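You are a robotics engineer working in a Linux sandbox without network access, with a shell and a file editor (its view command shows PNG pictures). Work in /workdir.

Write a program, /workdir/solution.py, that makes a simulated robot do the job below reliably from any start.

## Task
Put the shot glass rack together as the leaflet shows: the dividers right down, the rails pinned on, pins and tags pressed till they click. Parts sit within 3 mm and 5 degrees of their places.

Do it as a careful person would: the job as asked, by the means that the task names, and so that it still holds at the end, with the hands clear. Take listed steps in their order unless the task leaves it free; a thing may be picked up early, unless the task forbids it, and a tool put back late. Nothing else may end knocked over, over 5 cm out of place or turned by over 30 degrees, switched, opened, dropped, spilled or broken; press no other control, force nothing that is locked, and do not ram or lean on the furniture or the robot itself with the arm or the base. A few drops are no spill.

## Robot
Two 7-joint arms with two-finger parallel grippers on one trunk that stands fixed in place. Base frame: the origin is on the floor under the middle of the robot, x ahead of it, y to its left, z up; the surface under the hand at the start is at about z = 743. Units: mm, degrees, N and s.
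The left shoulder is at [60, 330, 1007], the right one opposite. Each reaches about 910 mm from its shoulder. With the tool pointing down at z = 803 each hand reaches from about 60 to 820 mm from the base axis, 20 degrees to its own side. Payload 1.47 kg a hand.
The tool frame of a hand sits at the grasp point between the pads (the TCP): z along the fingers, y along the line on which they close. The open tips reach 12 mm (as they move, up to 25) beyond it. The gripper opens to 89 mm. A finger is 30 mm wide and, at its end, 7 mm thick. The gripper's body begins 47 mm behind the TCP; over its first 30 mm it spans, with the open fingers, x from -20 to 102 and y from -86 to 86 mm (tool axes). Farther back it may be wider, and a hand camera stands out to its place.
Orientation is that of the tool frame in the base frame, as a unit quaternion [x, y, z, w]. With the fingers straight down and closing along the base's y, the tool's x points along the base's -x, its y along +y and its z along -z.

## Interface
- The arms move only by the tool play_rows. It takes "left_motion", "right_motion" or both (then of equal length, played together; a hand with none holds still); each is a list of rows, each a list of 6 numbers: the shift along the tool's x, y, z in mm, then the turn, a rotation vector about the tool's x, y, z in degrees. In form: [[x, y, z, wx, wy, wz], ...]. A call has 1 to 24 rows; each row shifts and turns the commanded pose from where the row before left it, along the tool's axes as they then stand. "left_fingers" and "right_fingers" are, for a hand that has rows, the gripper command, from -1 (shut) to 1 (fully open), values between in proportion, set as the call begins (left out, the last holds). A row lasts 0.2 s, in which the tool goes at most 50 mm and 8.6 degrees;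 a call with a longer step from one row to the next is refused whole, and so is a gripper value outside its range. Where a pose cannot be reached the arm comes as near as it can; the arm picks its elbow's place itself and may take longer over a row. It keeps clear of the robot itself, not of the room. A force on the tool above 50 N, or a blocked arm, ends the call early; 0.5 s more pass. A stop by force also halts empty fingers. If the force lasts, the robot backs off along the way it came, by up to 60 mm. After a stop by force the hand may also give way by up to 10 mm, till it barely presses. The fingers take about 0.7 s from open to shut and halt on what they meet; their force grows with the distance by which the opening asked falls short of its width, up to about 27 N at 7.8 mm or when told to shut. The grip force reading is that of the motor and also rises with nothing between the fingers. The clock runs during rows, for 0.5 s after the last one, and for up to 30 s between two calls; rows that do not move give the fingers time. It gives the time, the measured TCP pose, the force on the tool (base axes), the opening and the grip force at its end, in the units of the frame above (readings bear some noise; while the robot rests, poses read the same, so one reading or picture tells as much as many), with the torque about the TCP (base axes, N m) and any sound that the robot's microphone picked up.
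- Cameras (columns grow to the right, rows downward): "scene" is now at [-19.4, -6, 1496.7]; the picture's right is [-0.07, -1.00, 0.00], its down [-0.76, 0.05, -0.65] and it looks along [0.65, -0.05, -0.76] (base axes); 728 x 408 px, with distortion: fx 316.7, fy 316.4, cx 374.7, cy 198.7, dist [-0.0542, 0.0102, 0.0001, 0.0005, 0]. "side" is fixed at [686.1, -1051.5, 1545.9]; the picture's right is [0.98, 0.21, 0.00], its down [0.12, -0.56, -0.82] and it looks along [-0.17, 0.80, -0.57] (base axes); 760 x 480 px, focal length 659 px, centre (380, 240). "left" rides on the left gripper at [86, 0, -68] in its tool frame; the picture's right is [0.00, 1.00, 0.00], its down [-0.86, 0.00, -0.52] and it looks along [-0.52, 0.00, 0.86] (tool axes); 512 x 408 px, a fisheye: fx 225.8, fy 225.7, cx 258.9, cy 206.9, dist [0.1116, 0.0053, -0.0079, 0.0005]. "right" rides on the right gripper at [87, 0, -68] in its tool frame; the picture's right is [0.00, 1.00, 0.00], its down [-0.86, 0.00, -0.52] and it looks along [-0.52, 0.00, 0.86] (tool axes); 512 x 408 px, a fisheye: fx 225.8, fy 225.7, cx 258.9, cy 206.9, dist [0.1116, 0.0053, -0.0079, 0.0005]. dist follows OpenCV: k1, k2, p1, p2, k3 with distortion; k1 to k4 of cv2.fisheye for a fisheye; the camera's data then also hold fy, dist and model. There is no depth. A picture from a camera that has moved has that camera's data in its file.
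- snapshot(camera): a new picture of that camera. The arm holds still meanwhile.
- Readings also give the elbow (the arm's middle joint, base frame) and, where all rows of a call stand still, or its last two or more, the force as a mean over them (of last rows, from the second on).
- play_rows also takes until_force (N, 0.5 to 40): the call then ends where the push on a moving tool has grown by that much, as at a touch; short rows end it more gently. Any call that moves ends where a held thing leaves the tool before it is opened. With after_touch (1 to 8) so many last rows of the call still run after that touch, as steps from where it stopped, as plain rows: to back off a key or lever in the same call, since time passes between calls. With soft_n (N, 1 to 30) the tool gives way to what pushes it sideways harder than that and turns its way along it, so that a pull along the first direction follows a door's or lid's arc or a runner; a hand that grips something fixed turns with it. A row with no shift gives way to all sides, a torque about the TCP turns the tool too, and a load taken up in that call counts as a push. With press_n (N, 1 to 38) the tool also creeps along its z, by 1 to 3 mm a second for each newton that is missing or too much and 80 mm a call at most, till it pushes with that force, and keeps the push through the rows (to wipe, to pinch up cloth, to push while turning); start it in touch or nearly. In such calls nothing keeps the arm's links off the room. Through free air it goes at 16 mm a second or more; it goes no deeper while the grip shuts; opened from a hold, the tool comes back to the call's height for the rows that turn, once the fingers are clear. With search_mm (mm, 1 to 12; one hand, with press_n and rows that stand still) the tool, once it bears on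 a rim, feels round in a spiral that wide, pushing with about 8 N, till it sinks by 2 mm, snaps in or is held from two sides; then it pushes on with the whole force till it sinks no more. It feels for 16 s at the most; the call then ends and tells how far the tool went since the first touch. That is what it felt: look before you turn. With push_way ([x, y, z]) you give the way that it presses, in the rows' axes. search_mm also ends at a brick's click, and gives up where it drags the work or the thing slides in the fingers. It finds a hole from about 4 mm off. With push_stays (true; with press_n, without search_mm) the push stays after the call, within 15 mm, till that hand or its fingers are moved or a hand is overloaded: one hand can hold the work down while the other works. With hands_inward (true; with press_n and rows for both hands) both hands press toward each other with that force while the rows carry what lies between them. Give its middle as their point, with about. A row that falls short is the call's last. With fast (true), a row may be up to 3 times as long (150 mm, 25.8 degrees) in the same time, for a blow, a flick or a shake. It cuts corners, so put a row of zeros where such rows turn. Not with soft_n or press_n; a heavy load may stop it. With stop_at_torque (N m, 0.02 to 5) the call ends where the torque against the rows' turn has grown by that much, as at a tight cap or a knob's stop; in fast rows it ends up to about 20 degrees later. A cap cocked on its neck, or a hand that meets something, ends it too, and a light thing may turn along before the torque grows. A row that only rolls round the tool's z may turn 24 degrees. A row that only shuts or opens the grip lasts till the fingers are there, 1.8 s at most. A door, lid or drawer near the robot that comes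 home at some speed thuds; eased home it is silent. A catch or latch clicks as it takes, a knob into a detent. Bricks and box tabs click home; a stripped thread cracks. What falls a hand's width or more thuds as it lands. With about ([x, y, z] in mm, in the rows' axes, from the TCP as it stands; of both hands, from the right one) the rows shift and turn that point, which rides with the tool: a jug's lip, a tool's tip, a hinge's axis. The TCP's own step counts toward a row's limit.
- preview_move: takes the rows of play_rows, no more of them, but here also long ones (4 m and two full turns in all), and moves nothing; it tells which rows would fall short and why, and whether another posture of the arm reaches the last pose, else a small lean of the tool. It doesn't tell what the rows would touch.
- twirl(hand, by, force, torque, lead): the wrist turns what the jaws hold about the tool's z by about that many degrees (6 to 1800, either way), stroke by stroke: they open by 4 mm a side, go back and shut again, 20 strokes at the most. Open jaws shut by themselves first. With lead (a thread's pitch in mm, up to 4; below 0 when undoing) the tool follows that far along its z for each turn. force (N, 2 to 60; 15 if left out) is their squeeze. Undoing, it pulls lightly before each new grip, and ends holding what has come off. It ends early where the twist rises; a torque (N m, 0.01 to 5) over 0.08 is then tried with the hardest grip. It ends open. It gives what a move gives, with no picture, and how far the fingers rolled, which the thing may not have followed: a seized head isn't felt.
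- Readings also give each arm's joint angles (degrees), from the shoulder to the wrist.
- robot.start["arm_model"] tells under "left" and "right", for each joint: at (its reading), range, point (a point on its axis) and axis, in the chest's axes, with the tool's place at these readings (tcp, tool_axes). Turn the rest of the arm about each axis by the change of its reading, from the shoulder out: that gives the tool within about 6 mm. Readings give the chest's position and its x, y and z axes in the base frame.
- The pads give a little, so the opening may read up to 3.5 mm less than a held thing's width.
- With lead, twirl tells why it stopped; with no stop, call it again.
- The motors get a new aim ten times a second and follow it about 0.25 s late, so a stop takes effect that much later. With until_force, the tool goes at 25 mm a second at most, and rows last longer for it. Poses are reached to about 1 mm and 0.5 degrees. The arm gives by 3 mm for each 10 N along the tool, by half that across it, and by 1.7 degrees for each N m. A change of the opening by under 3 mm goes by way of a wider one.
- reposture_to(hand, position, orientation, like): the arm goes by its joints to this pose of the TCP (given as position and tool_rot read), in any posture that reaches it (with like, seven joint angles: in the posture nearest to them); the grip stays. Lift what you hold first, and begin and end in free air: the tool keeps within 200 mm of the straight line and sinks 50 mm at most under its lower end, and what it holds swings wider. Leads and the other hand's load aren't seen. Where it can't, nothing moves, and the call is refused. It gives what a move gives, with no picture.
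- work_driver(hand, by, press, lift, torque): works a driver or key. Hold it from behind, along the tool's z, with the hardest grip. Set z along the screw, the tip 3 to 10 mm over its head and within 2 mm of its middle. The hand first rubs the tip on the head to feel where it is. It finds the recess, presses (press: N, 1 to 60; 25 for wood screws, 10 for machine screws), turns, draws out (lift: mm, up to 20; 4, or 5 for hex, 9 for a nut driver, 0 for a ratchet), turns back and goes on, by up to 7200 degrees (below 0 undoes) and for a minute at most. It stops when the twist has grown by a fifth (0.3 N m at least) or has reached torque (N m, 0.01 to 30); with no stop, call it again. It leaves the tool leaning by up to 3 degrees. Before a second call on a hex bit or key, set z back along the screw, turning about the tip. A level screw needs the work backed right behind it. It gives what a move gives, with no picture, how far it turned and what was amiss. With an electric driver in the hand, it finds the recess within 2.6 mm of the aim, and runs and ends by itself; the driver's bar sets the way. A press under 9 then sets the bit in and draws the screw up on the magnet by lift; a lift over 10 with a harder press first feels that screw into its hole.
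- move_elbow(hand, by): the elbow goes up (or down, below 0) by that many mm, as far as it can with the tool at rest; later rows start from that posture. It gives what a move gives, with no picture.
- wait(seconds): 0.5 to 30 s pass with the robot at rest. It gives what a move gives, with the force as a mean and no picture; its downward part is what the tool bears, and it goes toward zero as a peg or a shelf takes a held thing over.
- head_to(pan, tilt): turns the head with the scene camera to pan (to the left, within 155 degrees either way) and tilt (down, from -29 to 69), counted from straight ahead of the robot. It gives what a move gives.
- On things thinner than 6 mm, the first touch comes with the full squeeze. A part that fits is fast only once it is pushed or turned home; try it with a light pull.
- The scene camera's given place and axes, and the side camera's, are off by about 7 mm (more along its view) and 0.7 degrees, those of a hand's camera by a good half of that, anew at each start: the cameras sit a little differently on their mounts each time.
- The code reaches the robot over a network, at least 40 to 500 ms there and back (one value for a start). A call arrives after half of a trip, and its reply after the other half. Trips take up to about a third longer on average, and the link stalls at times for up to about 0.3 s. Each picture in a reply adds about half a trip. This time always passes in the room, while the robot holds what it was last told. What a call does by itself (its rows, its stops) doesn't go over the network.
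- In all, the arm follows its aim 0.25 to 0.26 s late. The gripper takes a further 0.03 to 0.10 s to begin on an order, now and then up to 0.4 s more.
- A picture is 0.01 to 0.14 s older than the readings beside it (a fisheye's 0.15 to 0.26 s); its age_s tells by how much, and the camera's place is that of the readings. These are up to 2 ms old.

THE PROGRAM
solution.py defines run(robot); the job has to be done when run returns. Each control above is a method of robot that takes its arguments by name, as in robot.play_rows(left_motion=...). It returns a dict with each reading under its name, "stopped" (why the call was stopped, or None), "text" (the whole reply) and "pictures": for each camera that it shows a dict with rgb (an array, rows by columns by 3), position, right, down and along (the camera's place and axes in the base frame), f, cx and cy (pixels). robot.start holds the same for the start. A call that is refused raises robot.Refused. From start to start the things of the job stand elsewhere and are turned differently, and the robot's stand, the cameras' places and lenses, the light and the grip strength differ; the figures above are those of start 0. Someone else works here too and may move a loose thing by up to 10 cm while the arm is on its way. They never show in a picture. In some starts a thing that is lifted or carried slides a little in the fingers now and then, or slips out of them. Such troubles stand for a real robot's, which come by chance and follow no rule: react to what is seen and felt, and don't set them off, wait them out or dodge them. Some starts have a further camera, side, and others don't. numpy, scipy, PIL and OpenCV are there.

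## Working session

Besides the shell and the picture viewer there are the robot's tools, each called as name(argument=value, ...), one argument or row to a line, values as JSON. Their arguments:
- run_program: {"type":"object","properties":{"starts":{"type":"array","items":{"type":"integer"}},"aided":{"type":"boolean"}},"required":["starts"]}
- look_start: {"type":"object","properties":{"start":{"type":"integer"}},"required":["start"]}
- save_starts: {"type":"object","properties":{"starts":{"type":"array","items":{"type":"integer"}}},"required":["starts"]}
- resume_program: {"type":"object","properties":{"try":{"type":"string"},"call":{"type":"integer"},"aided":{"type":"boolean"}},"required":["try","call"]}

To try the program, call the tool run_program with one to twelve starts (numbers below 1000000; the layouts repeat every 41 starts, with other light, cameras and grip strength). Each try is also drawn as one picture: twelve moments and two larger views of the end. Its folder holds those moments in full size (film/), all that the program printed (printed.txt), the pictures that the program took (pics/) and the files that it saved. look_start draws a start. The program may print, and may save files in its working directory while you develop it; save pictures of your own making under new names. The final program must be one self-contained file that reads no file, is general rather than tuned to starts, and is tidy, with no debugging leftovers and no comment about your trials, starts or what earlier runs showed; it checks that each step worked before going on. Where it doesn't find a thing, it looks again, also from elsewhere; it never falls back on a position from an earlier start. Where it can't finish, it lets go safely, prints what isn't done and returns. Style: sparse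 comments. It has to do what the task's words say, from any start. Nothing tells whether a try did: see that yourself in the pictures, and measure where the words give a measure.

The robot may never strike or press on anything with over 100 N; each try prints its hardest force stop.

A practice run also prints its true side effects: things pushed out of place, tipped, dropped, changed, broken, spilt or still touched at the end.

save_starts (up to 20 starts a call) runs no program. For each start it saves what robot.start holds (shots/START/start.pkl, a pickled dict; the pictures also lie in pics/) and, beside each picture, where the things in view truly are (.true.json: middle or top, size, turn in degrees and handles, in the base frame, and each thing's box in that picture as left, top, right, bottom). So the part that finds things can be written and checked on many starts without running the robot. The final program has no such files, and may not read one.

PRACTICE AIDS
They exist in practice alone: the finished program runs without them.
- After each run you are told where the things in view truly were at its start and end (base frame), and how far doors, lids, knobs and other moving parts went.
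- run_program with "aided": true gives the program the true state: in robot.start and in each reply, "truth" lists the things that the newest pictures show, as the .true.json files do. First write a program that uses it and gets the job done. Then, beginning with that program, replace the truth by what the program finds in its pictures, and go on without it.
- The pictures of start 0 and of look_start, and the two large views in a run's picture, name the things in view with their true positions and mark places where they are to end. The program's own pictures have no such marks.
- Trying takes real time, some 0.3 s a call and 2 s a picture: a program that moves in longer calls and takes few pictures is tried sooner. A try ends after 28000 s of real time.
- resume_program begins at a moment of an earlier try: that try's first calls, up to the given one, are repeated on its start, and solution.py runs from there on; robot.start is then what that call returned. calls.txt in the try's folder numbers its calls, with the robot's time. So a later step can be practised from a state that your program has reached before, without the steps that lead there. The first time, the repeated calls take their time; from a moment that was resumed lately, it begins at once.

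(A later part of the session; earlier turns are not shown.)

run_program(
  starts=[33,39,55,56,57,58,59,60,61,62,63,64],
  aided=true,
)

```text
start 33: the program ran to its end; ended at 1706 s after 824 calls; force stops 0; side effects: none; picture: runs/018_start33/film.png
truly, at the start (base frame, mm): shot glass rack middle [677.0, -77.0, 773.0], turned 90.0 degrees; long divider middle [669.0, 95.0, 770.0], turned 0.0 degrees; long divider middle [669.0, 131.0, 770.0], turned 0.0 degrees; short divider middle [669.0, 167.0, 770.0], turned 0.0 degrees; short divider middle [669.0, 203.0, 770.0], turned 0.0 degrees; short divider middle [669.0, 239.0, 770.0], turned 0.0 degrees; top rail middle [661.0, -258.0, 749.0], turned 2.0 degrees; top rail middle [669.0, -307.0, 749.0], turned 0.0 degrees; push pin middle [415.0, -329.0, 749.0], turned 82.0 degrees; push pin middle [603.0, -476.0, 752.0], turned -64.0 degrees; push pin middle [647.0, -391.0, 752.0], turned 84.0 degrees; push pin middle [703.0, -408.0, 752.0], turned -86.0 degrees; rack tag middle [774.0, -355.0, 759.0], turned -90.0 degrees; rack tag middle [742.0, -445.0, 752.0], turned 22.0 degrees; drip dish middle [469.0, 515.0, 751.0], turned -90.0 degrees; barrel seal middle [479.0, 600.0, 753.0], turned -90.0 degrees
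truly, at the end (base frame, mm): shot glass rack middle [412.0, -1.0, 770.0], turned 91.0 degrees; long divider middle [382.0, -1.0, 772.0], turned 91.0 degrees; long divider middle [442.0, 0.0, 772.0], turned -89.0 degrees; short divider middle [411.0, 59.0, 772.0], turned 1.0 degrees; short divider middle [412.0, -61.0, 772.0], turned 1.0 degrees; short divider middle [412.0, -1.0, 772.0], turned 1.0 degrees; top rail middle [327.0, -2.0, 806.0], turned 91.0 degrees; top rail middle [496.0, 0.0, 806.0], turned 91.0 degrees; push pin middle [498.0, -114.0, 806.0], turned 67.0 degrees; push pin middle [494.0, 115.0, 806.0], turned 180.0 degrees; push pin middle [325.0, 112.0, 806.0], turned 152.0 degrees; push pin middle [329.0, -117.0, 806.0], turned -147.0 degrees; rack tag middle [410.0, 121.0, 799.0], turned -89.0 degrees; rack tag middle [413.0, -123.0, 799.0], turned 91.0 degrees; drip dish middle [469.0, 515.0, 751.0], turned -90.0 degrees; barrel seal middle [479.0, 600.0, 753.0], turned -90.0 degrees
Trying again: the long divider slipped from the left hand.
Trying again: the long divider slipped from the left hand.
Trying again: the long divider slipped from the left hand.
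Trying again: the pin slipped from the right hand.
Trying again: the pin slipped from the left hand.
Trying again: the tag slipped from the right hand.
The rack is together.
END calls 824 pics 156 clock 1706 real 3192 cpu 373

start 39: the program ran to its end; ended at 1789 s after 544 calls; force stops 0; side effects: none; picture: runs/018_start39/film.png
truly, at the start (base frame, mm): shot glass rack middle [621.0, 3.0, 773.0], turned 9.0 degrees; long divider middle [604.0, 162.0, 770.0], turned 7.0 degrees; long divider middle [619.0, 231.0, 770.0], turned 0.0 degrees; short divider middle [619.0, 267.0, 770.0], turned 0.0 degrees; short divider middle [619.0, 303.0, 770.0], turned 0.0 degrees; short divider middle [619.0, 339.0, 770.0], turned 0.0 degrees; top rail middle [607.0, -149.0, 749.0], turned 4.0 degrees; top rail middle [608.0, -196.0, 749.0], turned 0.0 degrees; push pin middle [332.0, -224.0, 749.0], turned -131.0 degrees; push pin middle [549.0, -317.0, 752.0], turned 29.0 degrees; push pin middle [567.0, -368.0, 752.0], turned -72.0 degrees; push pin middle [637.0, -364.0, 749.0], turned 171.0 degrees; rack tag middle [696.0, -256.0, 758.0], turned 95.0 degrees; rack tag middle [631.0, -307.0, 755.0], turned 76.0 degrees; wash jet middle [574.0, -450.0, 750.0], turned -90.0 degrees; wash jet middle [626.0, -450.0, 750.0], turned -90.0 degrees
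truly, at the end (base frame, mm): shot glass rack middle [360.0, -1.0, 770.0], turned 90.0 degrees; long divider middle [389.0, -1.0, 772.0], turned -90.0 degrees; long divider middle [330.0, -1.0, 772.0], turned -90.0 degrees; short divider middle [619.0, 267.0, 770.0], turned 0.0 degrees; short divider middle [619.0, 303.0, 770.0], turned 0.0 degrees; short divider middle [619.0, 339.0, 770.0], turned 0.0 degrees; top rail middle [607.0, -149.0, 749.0], turned 4.0 degrees; top rail middle [608.0, -196.0, 749.0], turned 0.0 degrees; push pin middle [332.0, -224.0, 749.0], turned -131.0 degrees; push pin middle [549.0, -317.0, 752.0], turned 29.0 degrees; push pin middle [567.0, -368.0, 752.0], turned -72.0 degrees; push pin middle [637.0, -364.0, 749.0], turned 171.0 degrees; rack tag middle [696.0, -256.0, 758.0], turned 95.0 degrees; rack tag middle [631.0, -307.0, 755.0], turned 76.0 degrees; wide wash arm middle [504.0, -535.0, 756.0], turned -90.0 degrees; wash jet middle [574.0, -450.0, 750.0], turned -90.0 degrees
Trying again: the long divider slipped from the left hand.
Trying again: the long divider slipped from the left hand.
Not finished: dev time limit. Not done: 3 x short divider, 2 x rail, 4 x pin, 2 x tag.
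END calls 544 pics 141 clock 1789 real 3979 cpu 1156

start 55: the program ran to its end; ended at 2636 s after 718 calls; force stops 0; side effects: none; picture: runs/018_start55/film.png
truly, at the start (base frame, mm): shot glass rack middle [654.0, 138.0, 773.0], turned -85.0 degrees; long divider middle [619.0, 295.0, 770.0], turned 0.0 degrees; long divider middle [610.0, 331.0, 770.0], turned 0.0 degrees; short divider middle [619.0, 367.0, 770.0], turned 0.0 degrees; short divider middle [619.0, 403.0, 770.0], turned 0.0 degrees; short divider middle [619.0, 439.0, 770.0], turned 0.0 degrees; top rail middle [621.0, -27.0, 749.0], turned 2.0 degrees; top rail middle [623.0, -86.0, 749.0], turned -3.0 degrees; push pin middle [509.0, -165.0, 763.0], turned -90.0 degrees; push pin middle [552.0, -237.0, 749.0], turned -71.0 degrees; push pin middle [685.0, -274.0, 752.0], turned -46.0 degrees; push pin middle [648.0, -215.0, 752.0], turned 43.0 degrees; rack tag middle [858.0, -135.0, 752.0], turned 22.0 degrees; rack tag middle [778.0, -201.0, 755.0], turned -108.0 degrees; wash jet middle [574.0, -350.0, 750.0], turned -90.0 degrees; wash jet middle [626.0, -350.0, 750.0], turned -90.0 degrees
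truly, at the end (base frame, mm): shot glass rack middle [361.0, 0.0, 770.0], turned -90.0 degrees; long divider middle [391.0, 0.0, 772.0], turned -90.0 degrees; long divider middle [309.0, 7.0, 775.0], turned -88.0 degrees; short divider middle [619.0, 367.0, 770.0], turned 0.0 degrees; short divider middle [619.0, 403.0, 770.0], turned 0.0 degrees; short divider middle [619.0, 439.0, 770.0], turned 0.0 degrees; top rail middle [621.0, -27.0, 749.0], turned 2.0 degrees; top rail middle [623.0, -86.0, 749.0], turned -3.0 degrees; push pin middle [509.0, -165.0, 763.0], turned -90.0 degrees; push pin middle [552.0, -237.0, 749.0], turned -71.0 degrees; push pin middle [685.0, -274.0, 752.0], turned -46.0 degrees; push pin middle [648.0, -215.0, 752.0], turned 43.0 degrees; rack tag middle [858.0, -135.0, 752.0], turned 22.0 degrees; rack tag middle [778.0, -201.0, 755.0], turned -108.0 degrees; wide wash arm middle [504.0, -435.0, 756.0], turned -90.0 degrees; wash jet middle [574.0, -405.0, 750.0], turned -90.0 degrees
Trying again: the long divider slipped from the left hand.
Trying again: the long divider slipped from the left hand.
Trying again: the long divider slipped from the left hand.
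Trying again: the grasp missed the long divider.
Not finished: dev time limit. Not done: 1 x long divider, 3 x short divider, 2 x rail, 4 x pin, 2 x tag.
END calls 718 pics 202 clock 2636 real 5336 cpu 1833

start 56: the program ran to its end; ended at 2014 s after 1090 calls; force stops 0; side effects: none; picture: runs/018_start56/film.png
truly, at the start (base frame, mm): shot glass rack middle [663.0, -11.0, 773.0], turned -176.0 degrees; long divider middle [669.0, 145.0, 770.0], turned 0.0 degrees; long divider middle [669.0, 181.0, 770.0], turned 0.0 degrees; short divider middle [669.0, 217.0, 770.0], turned 0.0 degrees; short divider middle [669.0, 253.0, 770.0], turned 0.0 degrees; short divider middle [669.0, 289.0, 770.0], turned 0.0 degrees; top rail middle [682.0, -213.0, 749.0], turned 1.0 degrees; top rail middle [672.0, -284.0, 749.0], turned -4.0 degrees; push pin middle [561.0, -345.0, 752.0], turned 82.0 degrees; push pin middle [594.0, -366.0, 750.0], turned -52.0 degrees; push pin middle [652.0, -372.0, 752.0], turned -94.0 degrees; push pin middle [758.0, -356.0, 752.0], turned -90.0 degrees; rack tag middle [863.0, -312.0, 752.0], turned -98.0 degrees; rack tag middle [807.0, -343.0, 755.0], turned 28.0 degrees; barrel seal middle [479.0, 650.0, 753.0], turned -90.0 degrees; drip dish middle [469.0, 565.0, 751.0], turned -90.0 degrees
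truly, at the end (base frame, mm): shot glass rack middle [415.0, -1.0, 770.0], turned -89.0 degrees; long divider middle [445.0, 0.0, 772.0], turned -89.0 degrees; long divider middle [385.0, -1.0, 772.0], turned 91.0 degrees; short divider middle [414.0, 59.0, 772.0], turned 1.0 degrees; short divider middle [415.0, -61.0, 772.0], turned 0.0 degrees; short divider middle [415.0, -1.0, 772.0], turned 1.0 degrees; top rail middle [499.0, 0.0, 806.0], turned 91.0 degrees; top rail middle [330.0, -2.0, 806.0], turned 91.0 degrees; push pin middle [331.0, -116.0, 806.0], turned 144.0 degrees; push pin middle [498.0, 115.0, 806.0], turned -100.0 degrees; push pin middle [500.0, -114.0, 806.0], turned 2.0 degrees; push pin middle [329.0, 113.0, 806.0], turned 171.0 degrees; rack tag middle [414.0, 121.0, 799.0], turned -90.0 degrees; rack tag middle [416.0, -123.0, 799.0], turned 90.0 degrees; drip dish middle [469.0, 565.0, 751.0], turned -90.0 degrees; wide wash arm middle [554.0, -585.0, 756.0], turned -90.0 degrees
Trying again: the long divider slipped from the left hand.
Trying again: the short divider slipped from the left hand.
Trying again: the short divider slipped from the left hand.
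Trying again: the rail cannot be grasped where it was seen.
Trying again: the pin slipped from the right hand.
Trying again: the pin slipped from the left hand.
Trying again: the pin slipped from the left hand.
Trying again: the pin slipped from the right hand.
Trying again: the tag slipped from the right hand.
Trying again: the tag slipped from the right hand.
The rack is together.
END calls 1090 pics 201 clock 2014 real 3288 cpu 266

start 57: the program ran to its end; ended at 2147 s after 899 calls; force stops 0; side effects: none; picture: runs/018_start57/film.png
truly, at the start (base frame, mm): shot glass rack middle [594.0, 20.0, 773.0], turned 26.0 degrees; long divider middle [619.0, 195.0, 770.0], turned 0.0 degrees; long divider middle [619.0, 231.0, 770.0], turned 0.0 degrees; short divider middle [619.0, 267.0, 770.0], turned 0.0 degrees; short divider middle [619.0, 303.0, 770.0], turned 0.0 degrees; short divider middle [619.0, 339.0, 770.0], turned 0.0 degrees; top rail middle [620.0, -169.0, 749.0], turned 1.0 degrees; top rail middle [619.0, -207.0, 749.0], turned 0.0 degrees; push pin middle [477.0, -276.0, 752.0], turned 168.0 degrees; push pin middle [562.0, -317.0, 752.0], turned -29.0 degrees; push pin middle [624.0, -318.0, 752.0], turned -156.0 degrees; push pin middle [673.0, -289.0, 752.0], turned 88.0 degrees; rack tag middle [801.0, -258.0, 752.0], turned 108.0 degrees; rack tag middle [739.0, -368.0, 755.0], turned -68.0 degrees; wash jet middle [574.0, -450.0, 750.0], turned -90.0 degrees; wash jet middle [626.0, -450.0, 750.0], turned -90.0 degrees
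truly, at the end (base frame, mm): shot glass rack middle [361.0, -2.0, 770.0], turned 90.0 degrees; long divider middle [391.0, -2.0, 772.0], turned -90.0 degrees; long divider middle [331.0, -2.0, 772.0], turned -90.0 degrees; short divider middle [361.0, -62.0, 772.0], turned 0.0 degrees; short divider middle [361.0, 58.0, 772.0], turned -179.0 degrees; short divider middle [361.0, -2.0, 772.0], turned 1.0 degrees; top rail middle [445.0, -2.0, 806.0], turned 90.0 degrees; top rail middle [276.0, -3.0, 806.0], turned 90.0 degrees; push pin middle [276.0, 112.0, 806.0], turned -75.0 degrees; push pin middle [445.0, 113.0, 806.0], turned -179.0 degrees; push pin middle [447.0, -116.0, 806.0], turned 8.0 degrees; push pin middle [278.0, -117.0, 805.0], turned -7.0 degrees; rack tag middle [360.0, 120.0, 799.0], turned 90.0 degrees; rack tag middle [362.0, -124.0, 799.0], turned -90.0 degrees; wide wash arm middle [504.0, -535.0, 756.0], turned -90.0 degrees; wash jet middle [574.0, -450.0, 750.0], turned -90.0 degrees
Trying again: the short divider slipped from the left hand.
Trying again: the short divider slipped from the left hand.
Trying again: the pin slipped from the right hand.
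Trying again: the pin in the left hand is not clear.
Trying again: the pin did not go in.
Trying again: the tag slipped from the right hand.
The rack is together.
END calls 899 pics 182 clock 2147 real 3947 cpu 572

start 58: the program ran to its end; ended at 1590 s after 806 calls; force stops 0; side effects: none; picture: runs/018_start58/film.png
truly, at the start (base frame, mm): shot glass rack middle [652.0, -53.0, 773.0], turned -9.0 degrees; long divider middle [669.0, 95.0, 770.0], turned 0.0 degrees; long divider middle [669.0, 131.0, 770.0], turned 0.0 degrees; short divider middle [669.0, 167.0, 770.0], turned 0.0 degrees; short divider middle [669.0, 203.0, 770.0], turned 0.0 degrees; short divider middle [669.0, 239.0, 770.0], turned 0.0 degrees; top rail middle [662.0, -231.0, 749.0], turned -3.0 degrees; top rail middle [676.0, -306.0, 749.0], turned -2.0 degrees; push pin middle [556.0, -454.0, 749.0], turned -29.0 degrees; push pin middle [612.0, -404.0, 752.0], turned 105.0 degrees; push pin middle [668.0, -410.0, 752.0], turned -146.0 degrees; push pin middle [747.0, -412.0, 752.0], turned -139.0 degrees; rack tag middle [805.0, -358.0, 755.0], turned -68.0 degrees; rack tag middle [843.0, -394.0, 752.0], turned 0.0 degrees; drip dish middle [469.0, 515.0, 751.0], turned -90.0 degrees; barrel seal middle [479.0, 600.0, 753.0], turned -90.0 degrees
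truly, at the end (base frame, mm): shot glass rack middle [413.0, -1.0, 770.0], turned -89.0 degrees; long divider middle [383.0, -2.0, 772.0], turned -89.0 degrees; long divider middle [443.0, -1.0, 772.0], turned -89.0 degrees; short divider middle [412.0, 59.0, 772.0], turned 1.0 degrees; short divider middle [413.0, -61.0, 772.0], turned 1.0 degrees; short divider middle [413.0, -1.0, 772.0], turned 1.0 degrees; top rail middle [498.0, 0.0, 806.0], turned 91.0 degrees; top rail middle [328.0, -3.0, 806.0], turned 91.0 degrees; push pin middle [330.0, -117.0, 806.0], turned 93.0 degrees; push pin middle [327.0, 112.0, 806.0], turned 138.0 degrees; push pin middle [499.0, -115.0, 806.0], turned 130.0 degrees; push pin middle [496.0, 114.0, 806.0], turned 174.0 degrees; rack tag middle [411.0, 121.0, 799.0], turned -89.0 degrees; rack tag middle [414.0, -123.0, 799.0], turned 91.0 degrees; drip dish middle [469.0, 515.0, 751.0], turned -90.0 degrees; barrel seal middle [479.0, 600.0, 753.0], turned -90.0 degrees
Trying again: the long divider slipped from the left hand.
Trying again: the short divider slipped from the left hand.
Trying again: the rail slipped from the right hand.
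Trying again: the rail slipped from the right hand.
Trying again: the pin slipped from the right hand.
Trying again: the pin slipped from the right hand.
Trying again: the pin slipped from the right hand.
Trying again: the pin slipped from the right hand.
The rack is together.
END calls 806 pics 142 clock 1590 real 2603 cpu 211

start 59: the program ran to its end; ended at 1813 s after 932 calls; force stops 0; side effects: none; picture: runs/018_start59/film.png
truly, at the start (base frame, mm): shot glass rack middle [691.0, 130.0, 773.0], turned 100.0 degrees; long divider middle [669.0, 295.0, 770.0], turned 0.0 degrees; long divider middle [669.0, 331.0, 770.0], turned 0.0 degrees; short divider middle [669.0, 367.0, 770.0], turned 0.0 degrees; short divider middle [669.0, 403.0, 770.0], turned 0.0 degrees; short divider middle [669.0, 439.0, 770.0], turned 0.0 degrees; top rail middle [654.0, -39.0, 749.0], turned -2.0 degrees; top rail middle [665.0, -82.0, 749.0], turned -1.0 degrees; push pin middle [511.0, -199.0, 749.0], turned 160.0 degrees; push pin middle [658.0, -250.0, 749.0], turned 68.0 degrees; push pin middle [659.0, -165.0, 763.0], turned -90.0 degrees; push pin middle [572.0, -139.0, 752.0], turned 110.0 degrees; rack tag middle [837.0, -201.0, 752.0], turned 10.0 degrees; rack tag middle [849.0, -313.0, 752.0], turned -160.0 degrees; wash jet middle [624.0, -350.0, 750.0], turned -90.0 degrees; wide wash arm middle [554.0, -435.0, 756.0], turned -90.0 degrees
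truly, at the end (base frame, mm): shot glass rack middle [416.0, -1.0, 770.0], turned 91.0 degrees; long divider middle [445.0, -1.0, 772.0], turned -89.0 degrees; long divider middle [385.0, -2.0, 772.0], turned -89.0 degrees; short divider middle [415.0, -1.0, 772.0], turned 1.0 degrees; short divider middle [415.0, 59.0, 772.0], turned -179.0 degrees; short divider middle [416.0, -61.0, 772.0], turned 1.0 degrees; top rail middle [500.0, 0.0, 806.0], turned 91.0 degrees; top rail middle [331.0, -3.0, 806.0], turned -89.0 degrees; push pin middle [333.0, -117.0, 806.0], turned 14.0 degrees; push pin middle [501.0, -115.0, 806.0], turned -4.0 degrees; push pin middle [330.0, 112.0, 806.0], turned -14.0 degrees; push pin middle [499.0, 114.0, 806.0], turned -124.0 degrees; rack tag middle [417.0, -123.0, 799.0], turned 91.0 degrees; rack tag middle [414.0, 121.0, 799.0], turned -89.0 degrees; wide wash arm middle [554.0, -435.0, 756.0], turned -90.0 degrees; wash jet middle [624.0, -405.0, 750.0], turned -90.0 degrees
Trying again: the long divider slipped from the left hand.
Trying again: the long divider slipped from the left hand.
Trying again: the short divider slipped from the left hand.
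Trying again: the short divider in the left hand is not clear.
Trying again: the short divider did not go in.
Trying again: the grasp missed the rail.
Trying again: the pin slipped from the right hand.
Trying again: the pin slipped from the right hand.
Trying again: the pin slipped from the left hand.
Trying again: the pin did not go in.
Trying again: the pin did not go in.
The rack is together.
END calls 932 pics 165 clock 1813 real 2996 cpu 249

start 60: the program ran to its end; ended at 1563 s after 561 calls; force stops 0; side effects: none; picture: runs/018_start60/film.png
truly, at the start (base frame, mm): shot glass rack middle [644.0, 72.0, 773.0], turned -88.0 degrees; long divider middle [649.0, 223.0, 770.0], turned 0.0 degrees; long divider middle [669.0, 281.0, 770.0], turned 0.0 degrees; short divider middle [669.0, 317.0, 770.0], turned 0.0 degrees; short divider middle [669.0, 353.0, 770.0], turned 0.0 degrees; short divider middle [669.0, 389.0, 770.0], turned 0.0 degrees; top rail middle [658.0, -105.0, 749.0], turned 4.0 degrees; top rail middle [669.0, -157.0, 749.0], turned 0.0 degrees; push pin middle [532.0, -295.0, 749.0], turned 14.0 degrees; push pin middle [568.0, -292.0, 749.0], turned -132.0 degrees; push pin middle [673.0, -286.0, 747.0], turned 69.0 degrees; push pin middle [687.0, -245.0, 752.0], turned 68.0 degrees; rack tag middle [804.0, -227.0, 755.0], turned -55.0 degrees; rack tag middle [755.0, -311.0, 755.0], turned 170.0 degrees; wide wash arm middle [554.0, -485.0, 756.0], turned -90.0 degrees
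truly, at the end (base frame, mm): shot glass rack middle [385.0, -7.0, 770.0], turned -92.0 degrees; long divider middle [668.0, 76.0, 744.0], turned -92.0 degrees; long divider middle [354.0, -7.0, 746.0], turned -75.0 degrees; short divider middle [669.0, 317.0, 770.0], turned 0.0 degrees; short divider middle [669.0, 353.0, 770.0], turned 0.0 degrees; short divider middle [669.0, 389.0, 770.0], turned 0.0 degrees; top rail middle [658.0, -105.0, 749.0], turned 4.0 degrees; top rail middle [669.0, -157.0, 749.0], turned 0.0 degrees; push pin middle [532.0, -295.0, 749.0], turned 14.0 degrees; push pin middle [568.0, -292.0, 749.0], turned -132.0 degrees; push pin middle [673.0, -286.0, 747.0], turned 69.0 degrees; push pin middle [687.0, -245.0, 752.0], turned 68.0 degrees; rack tag middle [804.0, -227.0, 755.0], turned -55.0 degrees; rack tag middle [755.0, -311.0, 755.0], turned 170.0 degrees; wide wash arm middle [554.0, -485.0, 756.0], turned -90.0 degrees; wash jet middle [624.0, -455.0, 750.0], turned -90.0 degrees
Trying again: the long divider is upside down.
Trying again: the long divider slipped from the left hand.
Trying again: the long divider cannot be grasped where it was seen.
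Trying again: the long divider cannot be grasped where it was seen.
Trying again: the long divider cannot be grasped where it was seen.
Trying again: the long divider cannot be grasped where it was seen.
Trying again: the grasp missed the long divider.
Trying again: the grasp missed the long divider.
Trying again: the long divider cannot be grasped where it was seen.
Trying again: the grasp missed the long divider.
Trying again: the long divider did not go in.
Not finished: a step keeps failing. Not done: 1 x long divider, 3 x short divider, 2 x rail, 4 x pin, 2 x tag.
END calls 561 pics 141 clock 1563 real 3317 cpu 740

start 61: the program ran to its end; ended at 1778 s after 913 calls; force stops 0; side effects: none; picture: runs/018_start61/film.png
truly, at the start (base frame, mm): shot glass rack middle [629.0, 63.0, 773.0], turned -98.0 degrees; long divider middle [628.0, 245.0, 770.0], turned 0.0 degrees; long divider middle [619.0, 281.0, 770.0], turned 0.0 degrees; short divider middle [619.0, 317.0, 770.0], turned 0.0 degrees; short divider middle [619.0, 353.0, 770.0], turned 0.0 degrees; short divider middle [619.0, 389.0, 770.0], turned 0.0 degrees; top rail middle [632.0, -112.0, 749.0], turned 0.0 degrees; top rail middle [619.0, -157.0, 749.0], turned 0.0 degrees; push pin middle [437.0, -73.0, 747.0], turned -134.0 degrees; push pin middle [580.0, -234.0, 763.0], turned 5.0 degrees; push pin middle [627.0, -278.0, 749.0], turned 16.0 degrees; push pin middle [705.0, -318.0, 752.0], turned 95.0 degrees; rack tag middle [772.0, -177.0, 755.0], turned 95.0 degrees; rack tag middle [679.0, -238.0, 755.0], turned 119.0 degrees; wash jet middle [574.0, -400.0, 750.0], turned -90.0 degrees; wash jet middle [626.0, -400.0, 750.0], turned -90.0 degrees
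truly, at the end (base frame, mm): shot glass rack middle [361.0, 3.0, 770.0], turned -91.0 degrees; long divider middle [390.0, 2.0, 772.0], turned -91.0 degrees; long divider middle [330.0, 3.0, 772.0], turned -91.0 degrees; short divider middle [360.0, 3.0, 772.0], turned 0.0 degrees; short divider middle [361.0, 63.0, 772.0], turned 0.0 degrees; short divider middle [360.0, -57.0, 772.0], turned 0.0 degrees; top rail middle [276.0, 4.0, 806.0], turned -91.0 degrees; top rail middle [445.0, 2.0, 806.0], turned -91.0 degrees; push pin middle [444.0, -113.0, 806.0], turned 125.0 degrees; push pin middle [277.0, 118.0, 806.0], turned -96.0 degrees; push pin middle [446.0, 116.0, 806.0], turned 176.0 degrees; push pin middle [275.0, -111.0, 806.0], turned -20.0 degrees; rack tag middle [359.0, -119.0, 799.0], turned 89.0 degrees; rack tag middle [362.0, 125.0, 799.0], turned 90.0 degrees; wide wash arm middle [504.0, -485.0, 756.0], turned -90.0 degrees; wash jet middle [574.0, -455.0, 750.0], turned -90.0 degrees
Trying again: the long divider slipped from the left hand.
Trying again: the short divider slipped from the left hand.
Trying again: the short divider slipped from the left hand.
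Trying again: the short divider slipped from the left hand.
Trying again: the rail slipped from the right hand.
Trying again: the rail slipped from the right hand.
Trying again: the pin slipped from the right hand.
Trying again: the pin slipped from the right hand.
Trying again: the pin slipped from the left hand.
Trying again: the pin in the right hand is not clear.
Trying again: the tag slipped from the right hand.
The rack is together.
END calls 913 pics 164 clock 1778 real 3064 cpu 269

start 62: the program ran to its end; ended at 2613 s after 1433 calls; force stops 0; side effects: none; picture: runs/018_start62/film.png
truly, at the start (base frame, mm): shot glass rack middle [646.0, 74.0, 773.0], turned -84.0 degrees; long divider middle [669.0, 245.0, 770.0], turned 0.0 degrees; long divider middle [669.0, 281.0, 770.0], turned 0.0 degrees; short divider middle [669.0, 317.0, 770.0], turned 0.0 degrees; short divider middle [669.0, 353.0, 770.0], turned 0.0 degrees; short divider middle [669.0, 389.0, 770.0], turned 0.0 degrees; top rail middle [673.0, -108.0, 749.0], turned 7.0 degrees; top rail middle [669.0, -157.0, 749.0], turned 0.0 degrees; push pin middle [579.0, -259.0, 752.0], turned 81.0 degrees; push pin middle [614.0, -320.0, 752.0], turned -66.0 degrees; push pin middle [693.0, -298.0, 749.0], turned -111.0 degrees; push pin middle [729.0, -196.0, 763.0], turned -80.0 degrees; rack tag middle [870.0, -212.0, 752.0], turned -149.0 degrees; rack tag middle [801.0, -223.0, 755.0], turned -47.0 degrees; drip dish middle [469.0, 665.0, 751.0], turned -90.0 degrees; barrel seal middle [479.0, 750.0, 753.0], turned -90.0 degrees
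truly, at the end (base frame, mm): shot glass rack middle [392.0, 2.0, 770.0], turned -92.0 degrees; long divider middle [423.0, 0.0, 772.0], turned -92.0 degrees; long divider middle [363.0, 3.0, 772.0], turned -92.0 degrees; short divider middle [390.0, -58.0, 772.0], turned -2.0 degrees; short divider middle [393.0, 2.0, 772.0], turned -2.0 degrees; short divider middle [395.0, 62.0, 772.0], turned -2.0 degrees; top rail middle [309.0, 5.0, 806.0], turned 88.0 degrees; top rail middle [477.0, -2.0, 806.0], turned 88.0 degrees; push pin middle [313.0, 120.0, 806.0], turned 131.0 degrees; push pin middle [482.0, 112.0, 806.0], turned 179.0 degrees; push pin middle [303.0, -109.0, 806.0], turned -37.0 degrees; push pin middle [472.0, -116.0, 806.0], turned -54.0 degrees; rack tag middle [397.0, 123.0, 799.0], turned -92.0 degrees; rack tag middle [389.0, -75.0, 750.0], turned -95.0 degrees; wide wash arm middle [554.0, -485.0, 756.0], turned -90.0 degrees; wash jet middle [624.0, -455.0, 750.0], turned -90.0 degrees
Trying again: the rack slipped from the left hand.
Trying again: the long divider slipped from the left hand.
Trying again: the short divider slipped from the left hand.
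Trying again: the short divider slipped from the left hand.
Trying again: the rail slipped from the right hand.
Trying again: the pin slipped from the left hand.
Trying again: the pin slipped from the left hand.
Trying again: the tag slipped from the right hand.
Trying again: the tag cannot be grasped where it was seen.
Trying again: the grasp missed the tag.
The rack is together.
END calls 1433 pics 331 clock 2613 real 4425 cpu 514

start 63: the program ran to its end; ended at 1652 s after 930 calls; force stops 0; side effects: none; picture: runs/018_start63/film.png
truly, at the start (base frame, mm): shot glass rack middle [617.0, 65.0, 773.0], turned -7.0 degrees; long divider middle [619.0, 195.0, 770.0], turned 0.0 degrees; long divider middle [619.0, 231.0, 770.0], turned 0.0 degrees; short divider middle [619.0, 267.0, 770.0], turned 0.0 degrees; short divider middle [619.0, 303.0, 770.0], turned 0.0 degrees; short divider middle [619.0, 339.0, 770.0], turned 0.0 degrees; top rail middle [611.0, -119.0, 749.0], turned 164.0 degrees; top rail middle [617.0, -214.0, 749.0], turned -1.0 degrees; push pin middle [530.0, -346.0, 747.0], turned 118.0 degrees; push pin middle [559.0, -265.0, 763.0], turned -90.0 degrees; push pin middle [604.0, -300.0, 752.0], turned 14.0 degrees; push pin middle [685.0, -289.0, 752.0], turned -90.0 degrees; rack tag middle [792.0, -207.0, 745.0], turned 29.0 degrees; rack tag middle [797.0, -329.0, 752.0], turned -32.0 degrees; barrel seal middle [429.0, 700.0, 753.0], turned -90.0 degrees; wooden handle middle [529.0, 665.0, 753.0], turned -90.0 degrees
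truly, at the end (base frame, mm): shot glass rack middle [365.0, -1.0, 770.0], turned -91.0 degrees; long divider middle [395.0, -1.0, 772.0], turned -91.0 degrees; long divider middle [335.0, 0.0, 772.0], turned -91.0 degrees; short divider middle [366.0, 59.0, 772.0], turned -1.0 degrees; short divider middle [364.0, -61.0, 772.0], turned -1.0 degrees; short divider middle [365.0, -1.0, 772.0], turned -1.0 degrees; top rail middle [450.0, -2.0, 806.0], turned -91.0 degrees; top rail middle [281.0, 1.0, 806.0], turned -91.0 degrees; push pin middle [279.0, -114.0, 806.0], turned 74.0 degrees; push pin middle [447.0, -117.0, 806.0], turned -2.0 degrees; push pin middle [452.0, 112.0, 806.0], turned 169.0 degrees; push pin middle [283.0, 115.0, 806.0], turned 74.0 degrees; rack tag middle [368.0, 121.0, 799.0], turned -91.0 degrees; rack tag middle [363.0, -123.0, 799.0], turned -90.0 degrees; wide wash arm middle [504.0, -535.0, 756.0], turned -90.0 degrees; wash jet middle [574.0, -450.0, 750.0], turned -90.0 degrees
Trying again: the long divider slipped from the left hand.
Trying again: the short divider slipped from the left hand.
Trying again: the short divider slipped from the left hand.
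Trying again: the rail slipped from the right hand.
Trying again: the pin slipped from the right hand.
Trying again: the pin slipped from the right hand.
Trying again: the tag slipped from the right hand.
Trying again: the tag slipped from the left hand.
The rack is together.
END calls 930 pics 168 clock 1652 real 2882 cpu 230

start 64: the program ran to its end; ended at 1939 s after 883 calls; force stops 0; side effects: none; picture: runs/018_start64/film.png
truly, at the start (base frame, mm): shot glass rack middle [589.0, 139.0, 773.0], turned 19.0 degrees; long divider middle [619.0, 295.0, 770.0], turned 0.0 degrees; long divider middle [619.0, 331.0, 770.0], turned 0.0 degrees; short divider middle [619.0, 367.0, 770.0], turned 0.0 degrees; short divider middle [619.0, 403.0, 770.0], turned 0.0 degrees; short divider middle [619.0, 439.0, 770.0], turned 0.0 degrees; top rail middle [624.0, -37.0, 749.0], turned -8.0 degrees; top rail middle [606.0, -89.0, 749.0], turned 0.0 degrees; push pin middle [434.0, -142.0, 747.0], turned -96.0 degrees; push pin middle [536.0, -249.0, 749.0], turned 166.0 degrees; push pin middle [612.0, -247.0, 747.0], turned -169.0 degrees; push pin middle [664.0, -205.0, 752.0], turned 95.0 degrees; rack tag middle [733.0, -215.0, 755.0], turned 137.0 degrees; rack tag middle [768.0, -251.0, 752.0], turned -67.0 degrees; wide wash arm middle [504.0, -435.0, 756.0], turned -90.0 degrees; wash jet middle [574.0, -405.0, 750.0], turned -90.0 degrees
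truly, at the end (base frame, mm): shot glass rack middle [362.0, 46.0, 770.0], turned 90.0 degrees; long divider middle [392.0, 46.0, 772.0], turned -90.0 degrees; long divider middle [332.0, 46.0, 772.0], turned -90.0 degrees; short divider middle [362.0, 46.0, 772.0], turned 0.0 degrees; short divider middle [362.0, -14.0, 772.0], turned 0.0 degrees; short divider middle [362.0, 106.0, 772.0], turned 0.0 degrees; top rail middle [277.0, 46.0, 806.0], turned 90.0 degrees; top rail middle [446.0, 46.0, 806.0], turned 90.0 degrees; push pin middle [278.0, -69.0, 806.0], turned 94.0 degrees; push pin middle [277.0, 160.0, 806.0], turned -126.0 degrees; push pin middle [447.0, -68.0, 806.0], turned 7.0 degrees; push pin middle [446.0, 161.0, 806.0], turned 8.0 degrees; rack tag middle [361.0, 168.0, 799.0], turned -90.0 degrees; rack tag middle [362.0, -76.0, 799.0], turned -90.0 degrees; wide wash arm middle [504.0, -435.0, 756.0], turned -90.0 degrees; wash jet middle [574.0, -405.0, 750.0], turned -90.0 degrees
Trying again: the long divider slipped from the left hand.
Trying again: the grasp missed the long divider.
Trying again: the grasp missed the long divider.
Trying again: the short divider slipped from the left hand.
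Trying again: the rail slipped from the right hand.
Trying again: the pin slipped from the right hand.
Trying again: the pin slipped from the left hand.
Trying again: the pin slipped from the left hand.
Trying again: the tag slipped from the right hand.
The rack is together.
END calls 883 pics 159 clock 1938 real 3175 cpu 345
```

```bash
cd /workdir; n=$(grep -n "DROP tag" runs/018_start62/debug.txt | tail -1 | cut -d: -f1); tail -n +$((n-8)) runs/018_start62/debug.txt | grep -v "park\|preview\|search tag" | sed 's/ p[0-9]* [0-9]*s\]/]/; s/  */ /g' | cut -c1-150 | head -120
```

```text
[#744] FILL 11 tag
[#744] choose tag [ 800.7 -224.2 756. ] right FIT w 10 gap 15 aside 0 lean 15 yaw 40 cost 8.8
[#750] recheck tag q0.87 [ 800.1 -224.8 756.1] yaw 42.1 tilt 2.2 | err [-1. -2. 1.] y-47 t0 moved [-0.5 -0.6 0. -0. 0. 2. ] 0s
[#752] feel right True rest [-0.3 0.7 1.3] F [0.4, -0.6, -0.3]
[#753] feel right True rest [ 1.2 -0.1 0.1] F [0.6, -1.4, -0.5]
[#758] picked True gap 10.6
[#761] DROP tag [ 423.4 -123.1 878.5]
[#763] PRINT Trying again: the tag slipped from the right hand.
[#772] tag q0.71 [412.9 -79.6 749.7] yaw 175.0 tilt 88.4 | err [ 1. -1. -0.] y-94 t90
[#772] FILL 11 tag
[#772] choose tag [412.9 -79.6 749.7] right MOVE w 30 gap 46 aside 0 lean 0 yaw -95 cost 20.4
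[#781] tag q0.89 [406.1 -77.8 744. ] yaw 87.9 tilt 91.3 | err [-6. 1. -6.] y-94 t90
[#781] choose tag [ 871.6 -212.7 751.9] right FIT w 30 gap 46 aside 0 lean 30 yaw -147 cost 9.4
[#784] recheck tag q0.94 [ 870.9 -212.8 751.8] yaw 121.7 tilt 3.3 | err [ 1. -1. -0.] y-149 t0 moved [-0.7 -0.1 -0. -0.3 0.4 -0.7] 0s
[#788] feel right True rest [-0.7 -0.3 0.6] F [0.2, 0.3, -0.2]
[#789] feel right True rest [-0.8 0.7 0.2] F [0.0, 0.5, 0.0]
[#794] picked True gap 30.4
[#801] watch {'left': (array([494., -58., 936.]), -140), 'right': (array([ 412., -138., 862.]), -91)}
[#801] locate_rack rack q0.75 [414.2 -2.3 739.8] yaw 89.4 tilt 0.0 | err [ 0. -0. -0.] y-91 t0 moved [-0.2 0.5 -0.2 0. 0. -0.1] 0s
[#801] measure_load tag q0.88 [ 412. -127.5 836.6] yaw 179.7 tilt 4.3 | err [-0. -1. -0.] y-90 t3 moved [ 0.9 -0. -0.7 0.2 -4. -0.1] 0s
[#806] feel right True rest [-0.8 -0.7 -1.7] F [1.4, -1.2, -0.4]
 . #807 right [411.9, -136.4, 822.8] F [-0.3, -0.6, -0.1] gap 29.7 stopped in row 9 (right hand): the force on the tool changed by as much as was aske
[#807] feel right False rest [ 0.8 -0.6 -5.5] F [-0.3, -0.6, -0.1]
[#811] locate_rack rack q0.74 [414.1 -1.9 739.7] yaw 89.3 tilt 0.0 | err [ 0. -1. -0.] y-91 t0 moved [ 0.4 0.1 -0.3 0. -0. -0. ] 0s
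[#811] misplacement tag q0.91 [ 412.7 -124. 797.7] yaw 179.5 tilt 0.1 | err [ 1. -1. -1.] y-90 t0 moved [ 0. 0.1 0. -0.1 0. 0.2] 0s
[#811] FILL 12 tag
[#811] choose NONE
[#822] tag q0.68 [415.2 -79.5 746.2] yaw -1.3 tilt 89.0 | err [ 3. -2. -4.] y-94 t90
[#822] choose NONE
[#831] tag q0.74 [415.1 -79.3 746.6] yaw -1.3 tilt 88.0 | err [ 3. -1. -3.] y-94 t90
[#831] choose NONE
[#831] shoved False
[#840] tag q0.46 [412.7 -82.6 747.7] yaw 12.4 tilt 91.7 | err [ 1. -5. -2.] y-94 t90
[#849] tag q0.71 [412.4 -79.2 749.7] yaw 175.5 tilt 88.4 | err [ 0. -1. -0.] y-94 t90
[#849] choose tag [412.4 -79.2 749.7] right MOVE w 30 gap 46 aside 0 lean 0 yaw 85 cost 20.1
[#858] tag q0.46 [412.1 -82.6 747.9] yaw 12.2 tilt 92.2 | err [ 0. -5. -2.] y-94 t90
[#944] tag q0.75 [414.8 -79.5 746.7] yaw -1.3 tilt 86.7 | err [ 3. -2. -3.] y-94 t90
[#944] choose NONE
[#944] shoved False
[#953] tag q0.91 [406.7 -77.6 744.8] yaw 88.9 tilt 91.0 | err [-5. 0. -5.] y-94 t90
[#953] PRINT Trying again: the tag cannot be grasped where it was seen.
[#953] FILL 12 tag
[#953] choose NONE
[#962] tag q0.78 [413.1 -79. 749.6] yaw -4.5 tilt 89.2 | err [ 1. -1. -0.] y-94 t90
[#962] choose tag [413.1 -79. 749.6] right PASS w 30 gap 46 aside 0 lean 1 yaw 86 cost 15.2
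[#966] recheck tag q0.96 [412.2 -79.1 749.6] yaw -3.9 tilt 89.2 | err [ 0. -1. -0.] y-94 t90 moved [-0.8 -0.1 -0. -0. -0. 0.6] 0s
 . #969 right [412.0, -93.0, 798.0] F [-0.3, 1.3, 2.8] gap 50.3 stopped in row 2 (right hand): the force on the tool changed by as much as was asked; 
[#969] feel right False rest [ -0.4 -0. -22.7] F [-0.3, 1.3, 2.8]
[#980] tag q0.89 [ 426.6 -132.7 753.8] yaw 175.0 tilt 5.5 | err [ 39. -12. -45.] y-92 t0
[#980] PRINT Trying again: the grasp missed the tag.
[#980] FILL 12 tag
[#980] choose NONE
[#989] tag q0.31 [ 387.8 -119.7 812.5] yaw 2.8 tilt 3.6 | err [-0. 1. 14.] y-92 t0
[#1073] tag q0.98 [ 410.9 -131.5 758.8] yaw -75.3 tilt 91.1 | err [ 23. -10. -40.] y-92 t0
[#1073] choose NONE
[#1082] tag q0.29 [ 388.6 -119.1 812.9] yaw 0.9 tilt 3.2 | err [ 1. 2. 14.] y-92 t0
[#1166] tag q0.98 [ 411.1 -131.2 758.9] yaw -79.3 tilt 90.8 | err [ 23. -10. -40.] y-92 t0
[#1166] choose NONE
[#1166] shoved False
[#1175] tag q0.33 [ 388.9 -118.7 812. ] yaw 1.8 tilt 3.9 | err [ 1. 2. 13.] y-92 t0
[#1257] tag q0.97 [ 408.7 -132.2 755.7] yaw -101.8 tilt 90.3 | err [ 21. -11. -43.] y-92 t0
[#1257] choose NONE
[#1266] tag q0.30 [ 388.9 -118. 812.7] yaw 177.1 tilt 4.3 | err [ 1. 3. 14.] y-92 t0
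[#1347] tag q0.43 [ 388.1 -119.3 808.9] yaw -0.4 tilt 4.7 | err [ 0. 2. 10.] y-92 t0
[#1398] choose tag [ 388.1 -119.3 808.9] right FIT w 10 gap 26 aside 0 lean 16 yaw -180 cost 7.5
[#1402] recheck tag q0.83 [ 388.7 -120.6 809. ] yaw -0.5 tilt 4.6 | err [ 1. 0. 10.] y-92 t0 moved [ 0.6 -1.3 0.1 0.1 -0. -0.1] 0s
[#1404] feel right True rest [-0.8 1.2 2. ] F [-0.6, 0.1, 0.1]
[#1405] feel right True rest [ 0.6 -0.1 -0.8] F [0.3, 0.0, -0.3]
 . #1408 right [381.9, -118.3, 844.7] F [0.2, -0.9, 0.5] gap 10.4 pop
[#1410] picked True gap 10.4
[#1418] watch {'left': (array([433., 228., 934.]), -100), 'right': (array([408., 121., 863.]), 180)}
[#1418] locate_rack rack q0.69 [393.3 0.7 739.2] yaw 87.6 tilt 0.2 | err [ 0. -0. -1.] y-92 t0 moved [ 2.4 20.8 -0.8 -0.1 -0.2 -1.8] 4s
[#1418] measure_load tag q0.86 [414.1 120.3 827.4] yaw -1.2 tilt 2.9 | err [ 0. -1. 0.] y-91 t4 moved [-3.5 0.5 8.7 1. -2.5 1.1] 2s
[#1421] watch {'left': (array([433., 228., 934.]), -100), 'right': (array([391., 122., 865.]), 178)}
[#1421] locate_rack rack q0.67 [393.1 0.9 739.6] yaw 87.6 tilt 0.0 | err [ 0. -0. -0.] y-92 t0 moved [ 0.2 0.2 -0.4 0. -0. 0. ] 4s
[#1421] measure_load tag q0.87 [399.4 121.4 829.2] yaw -2.6 tilt 0.9 | err [ 0. -1. 0.] y-92 t4 moved [-0.2 -0. 0.5 0. 0.8 0.1] 0s
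[#1423] feel right True rest [ 0.6 0.5 -0.3] F [0.4, 0.3, -0.1]
 . #1424 right [390.5, 124.3, 834.7] F [0.0, 0.6, 0.0] gap 10.4 stopped in row 9 (right hand): the force on the tool changed by as much as was asked; 
[#1424] feel right False rest [ 0.1 -0.3 -6.2] F [0.0, 0.6, 0.0]
[#1428] locate_rack rack q0.63 [392.7 1.1 739.7] yaw 87.8 tilt 0.0 | err [ 1. -1. -0.] y-92 t0 moved [ 0.2 0.4 -0.3 -0. -0. 0.2] 4s
[#1428] misplacement tag q0.94 [397.7 122.4 798.2] yaw 178.2 tilt 0.3 | err [ 1. -1. -1.] y-92 t0 moved [-0.2 0.6 0.4 0.3 -0.1 0.4] 0s
[#1428] PRINT The rack is together.
[#1433] PRINT END calls 1433 pics 331 clock 2613 real 4425 cpu 514
```

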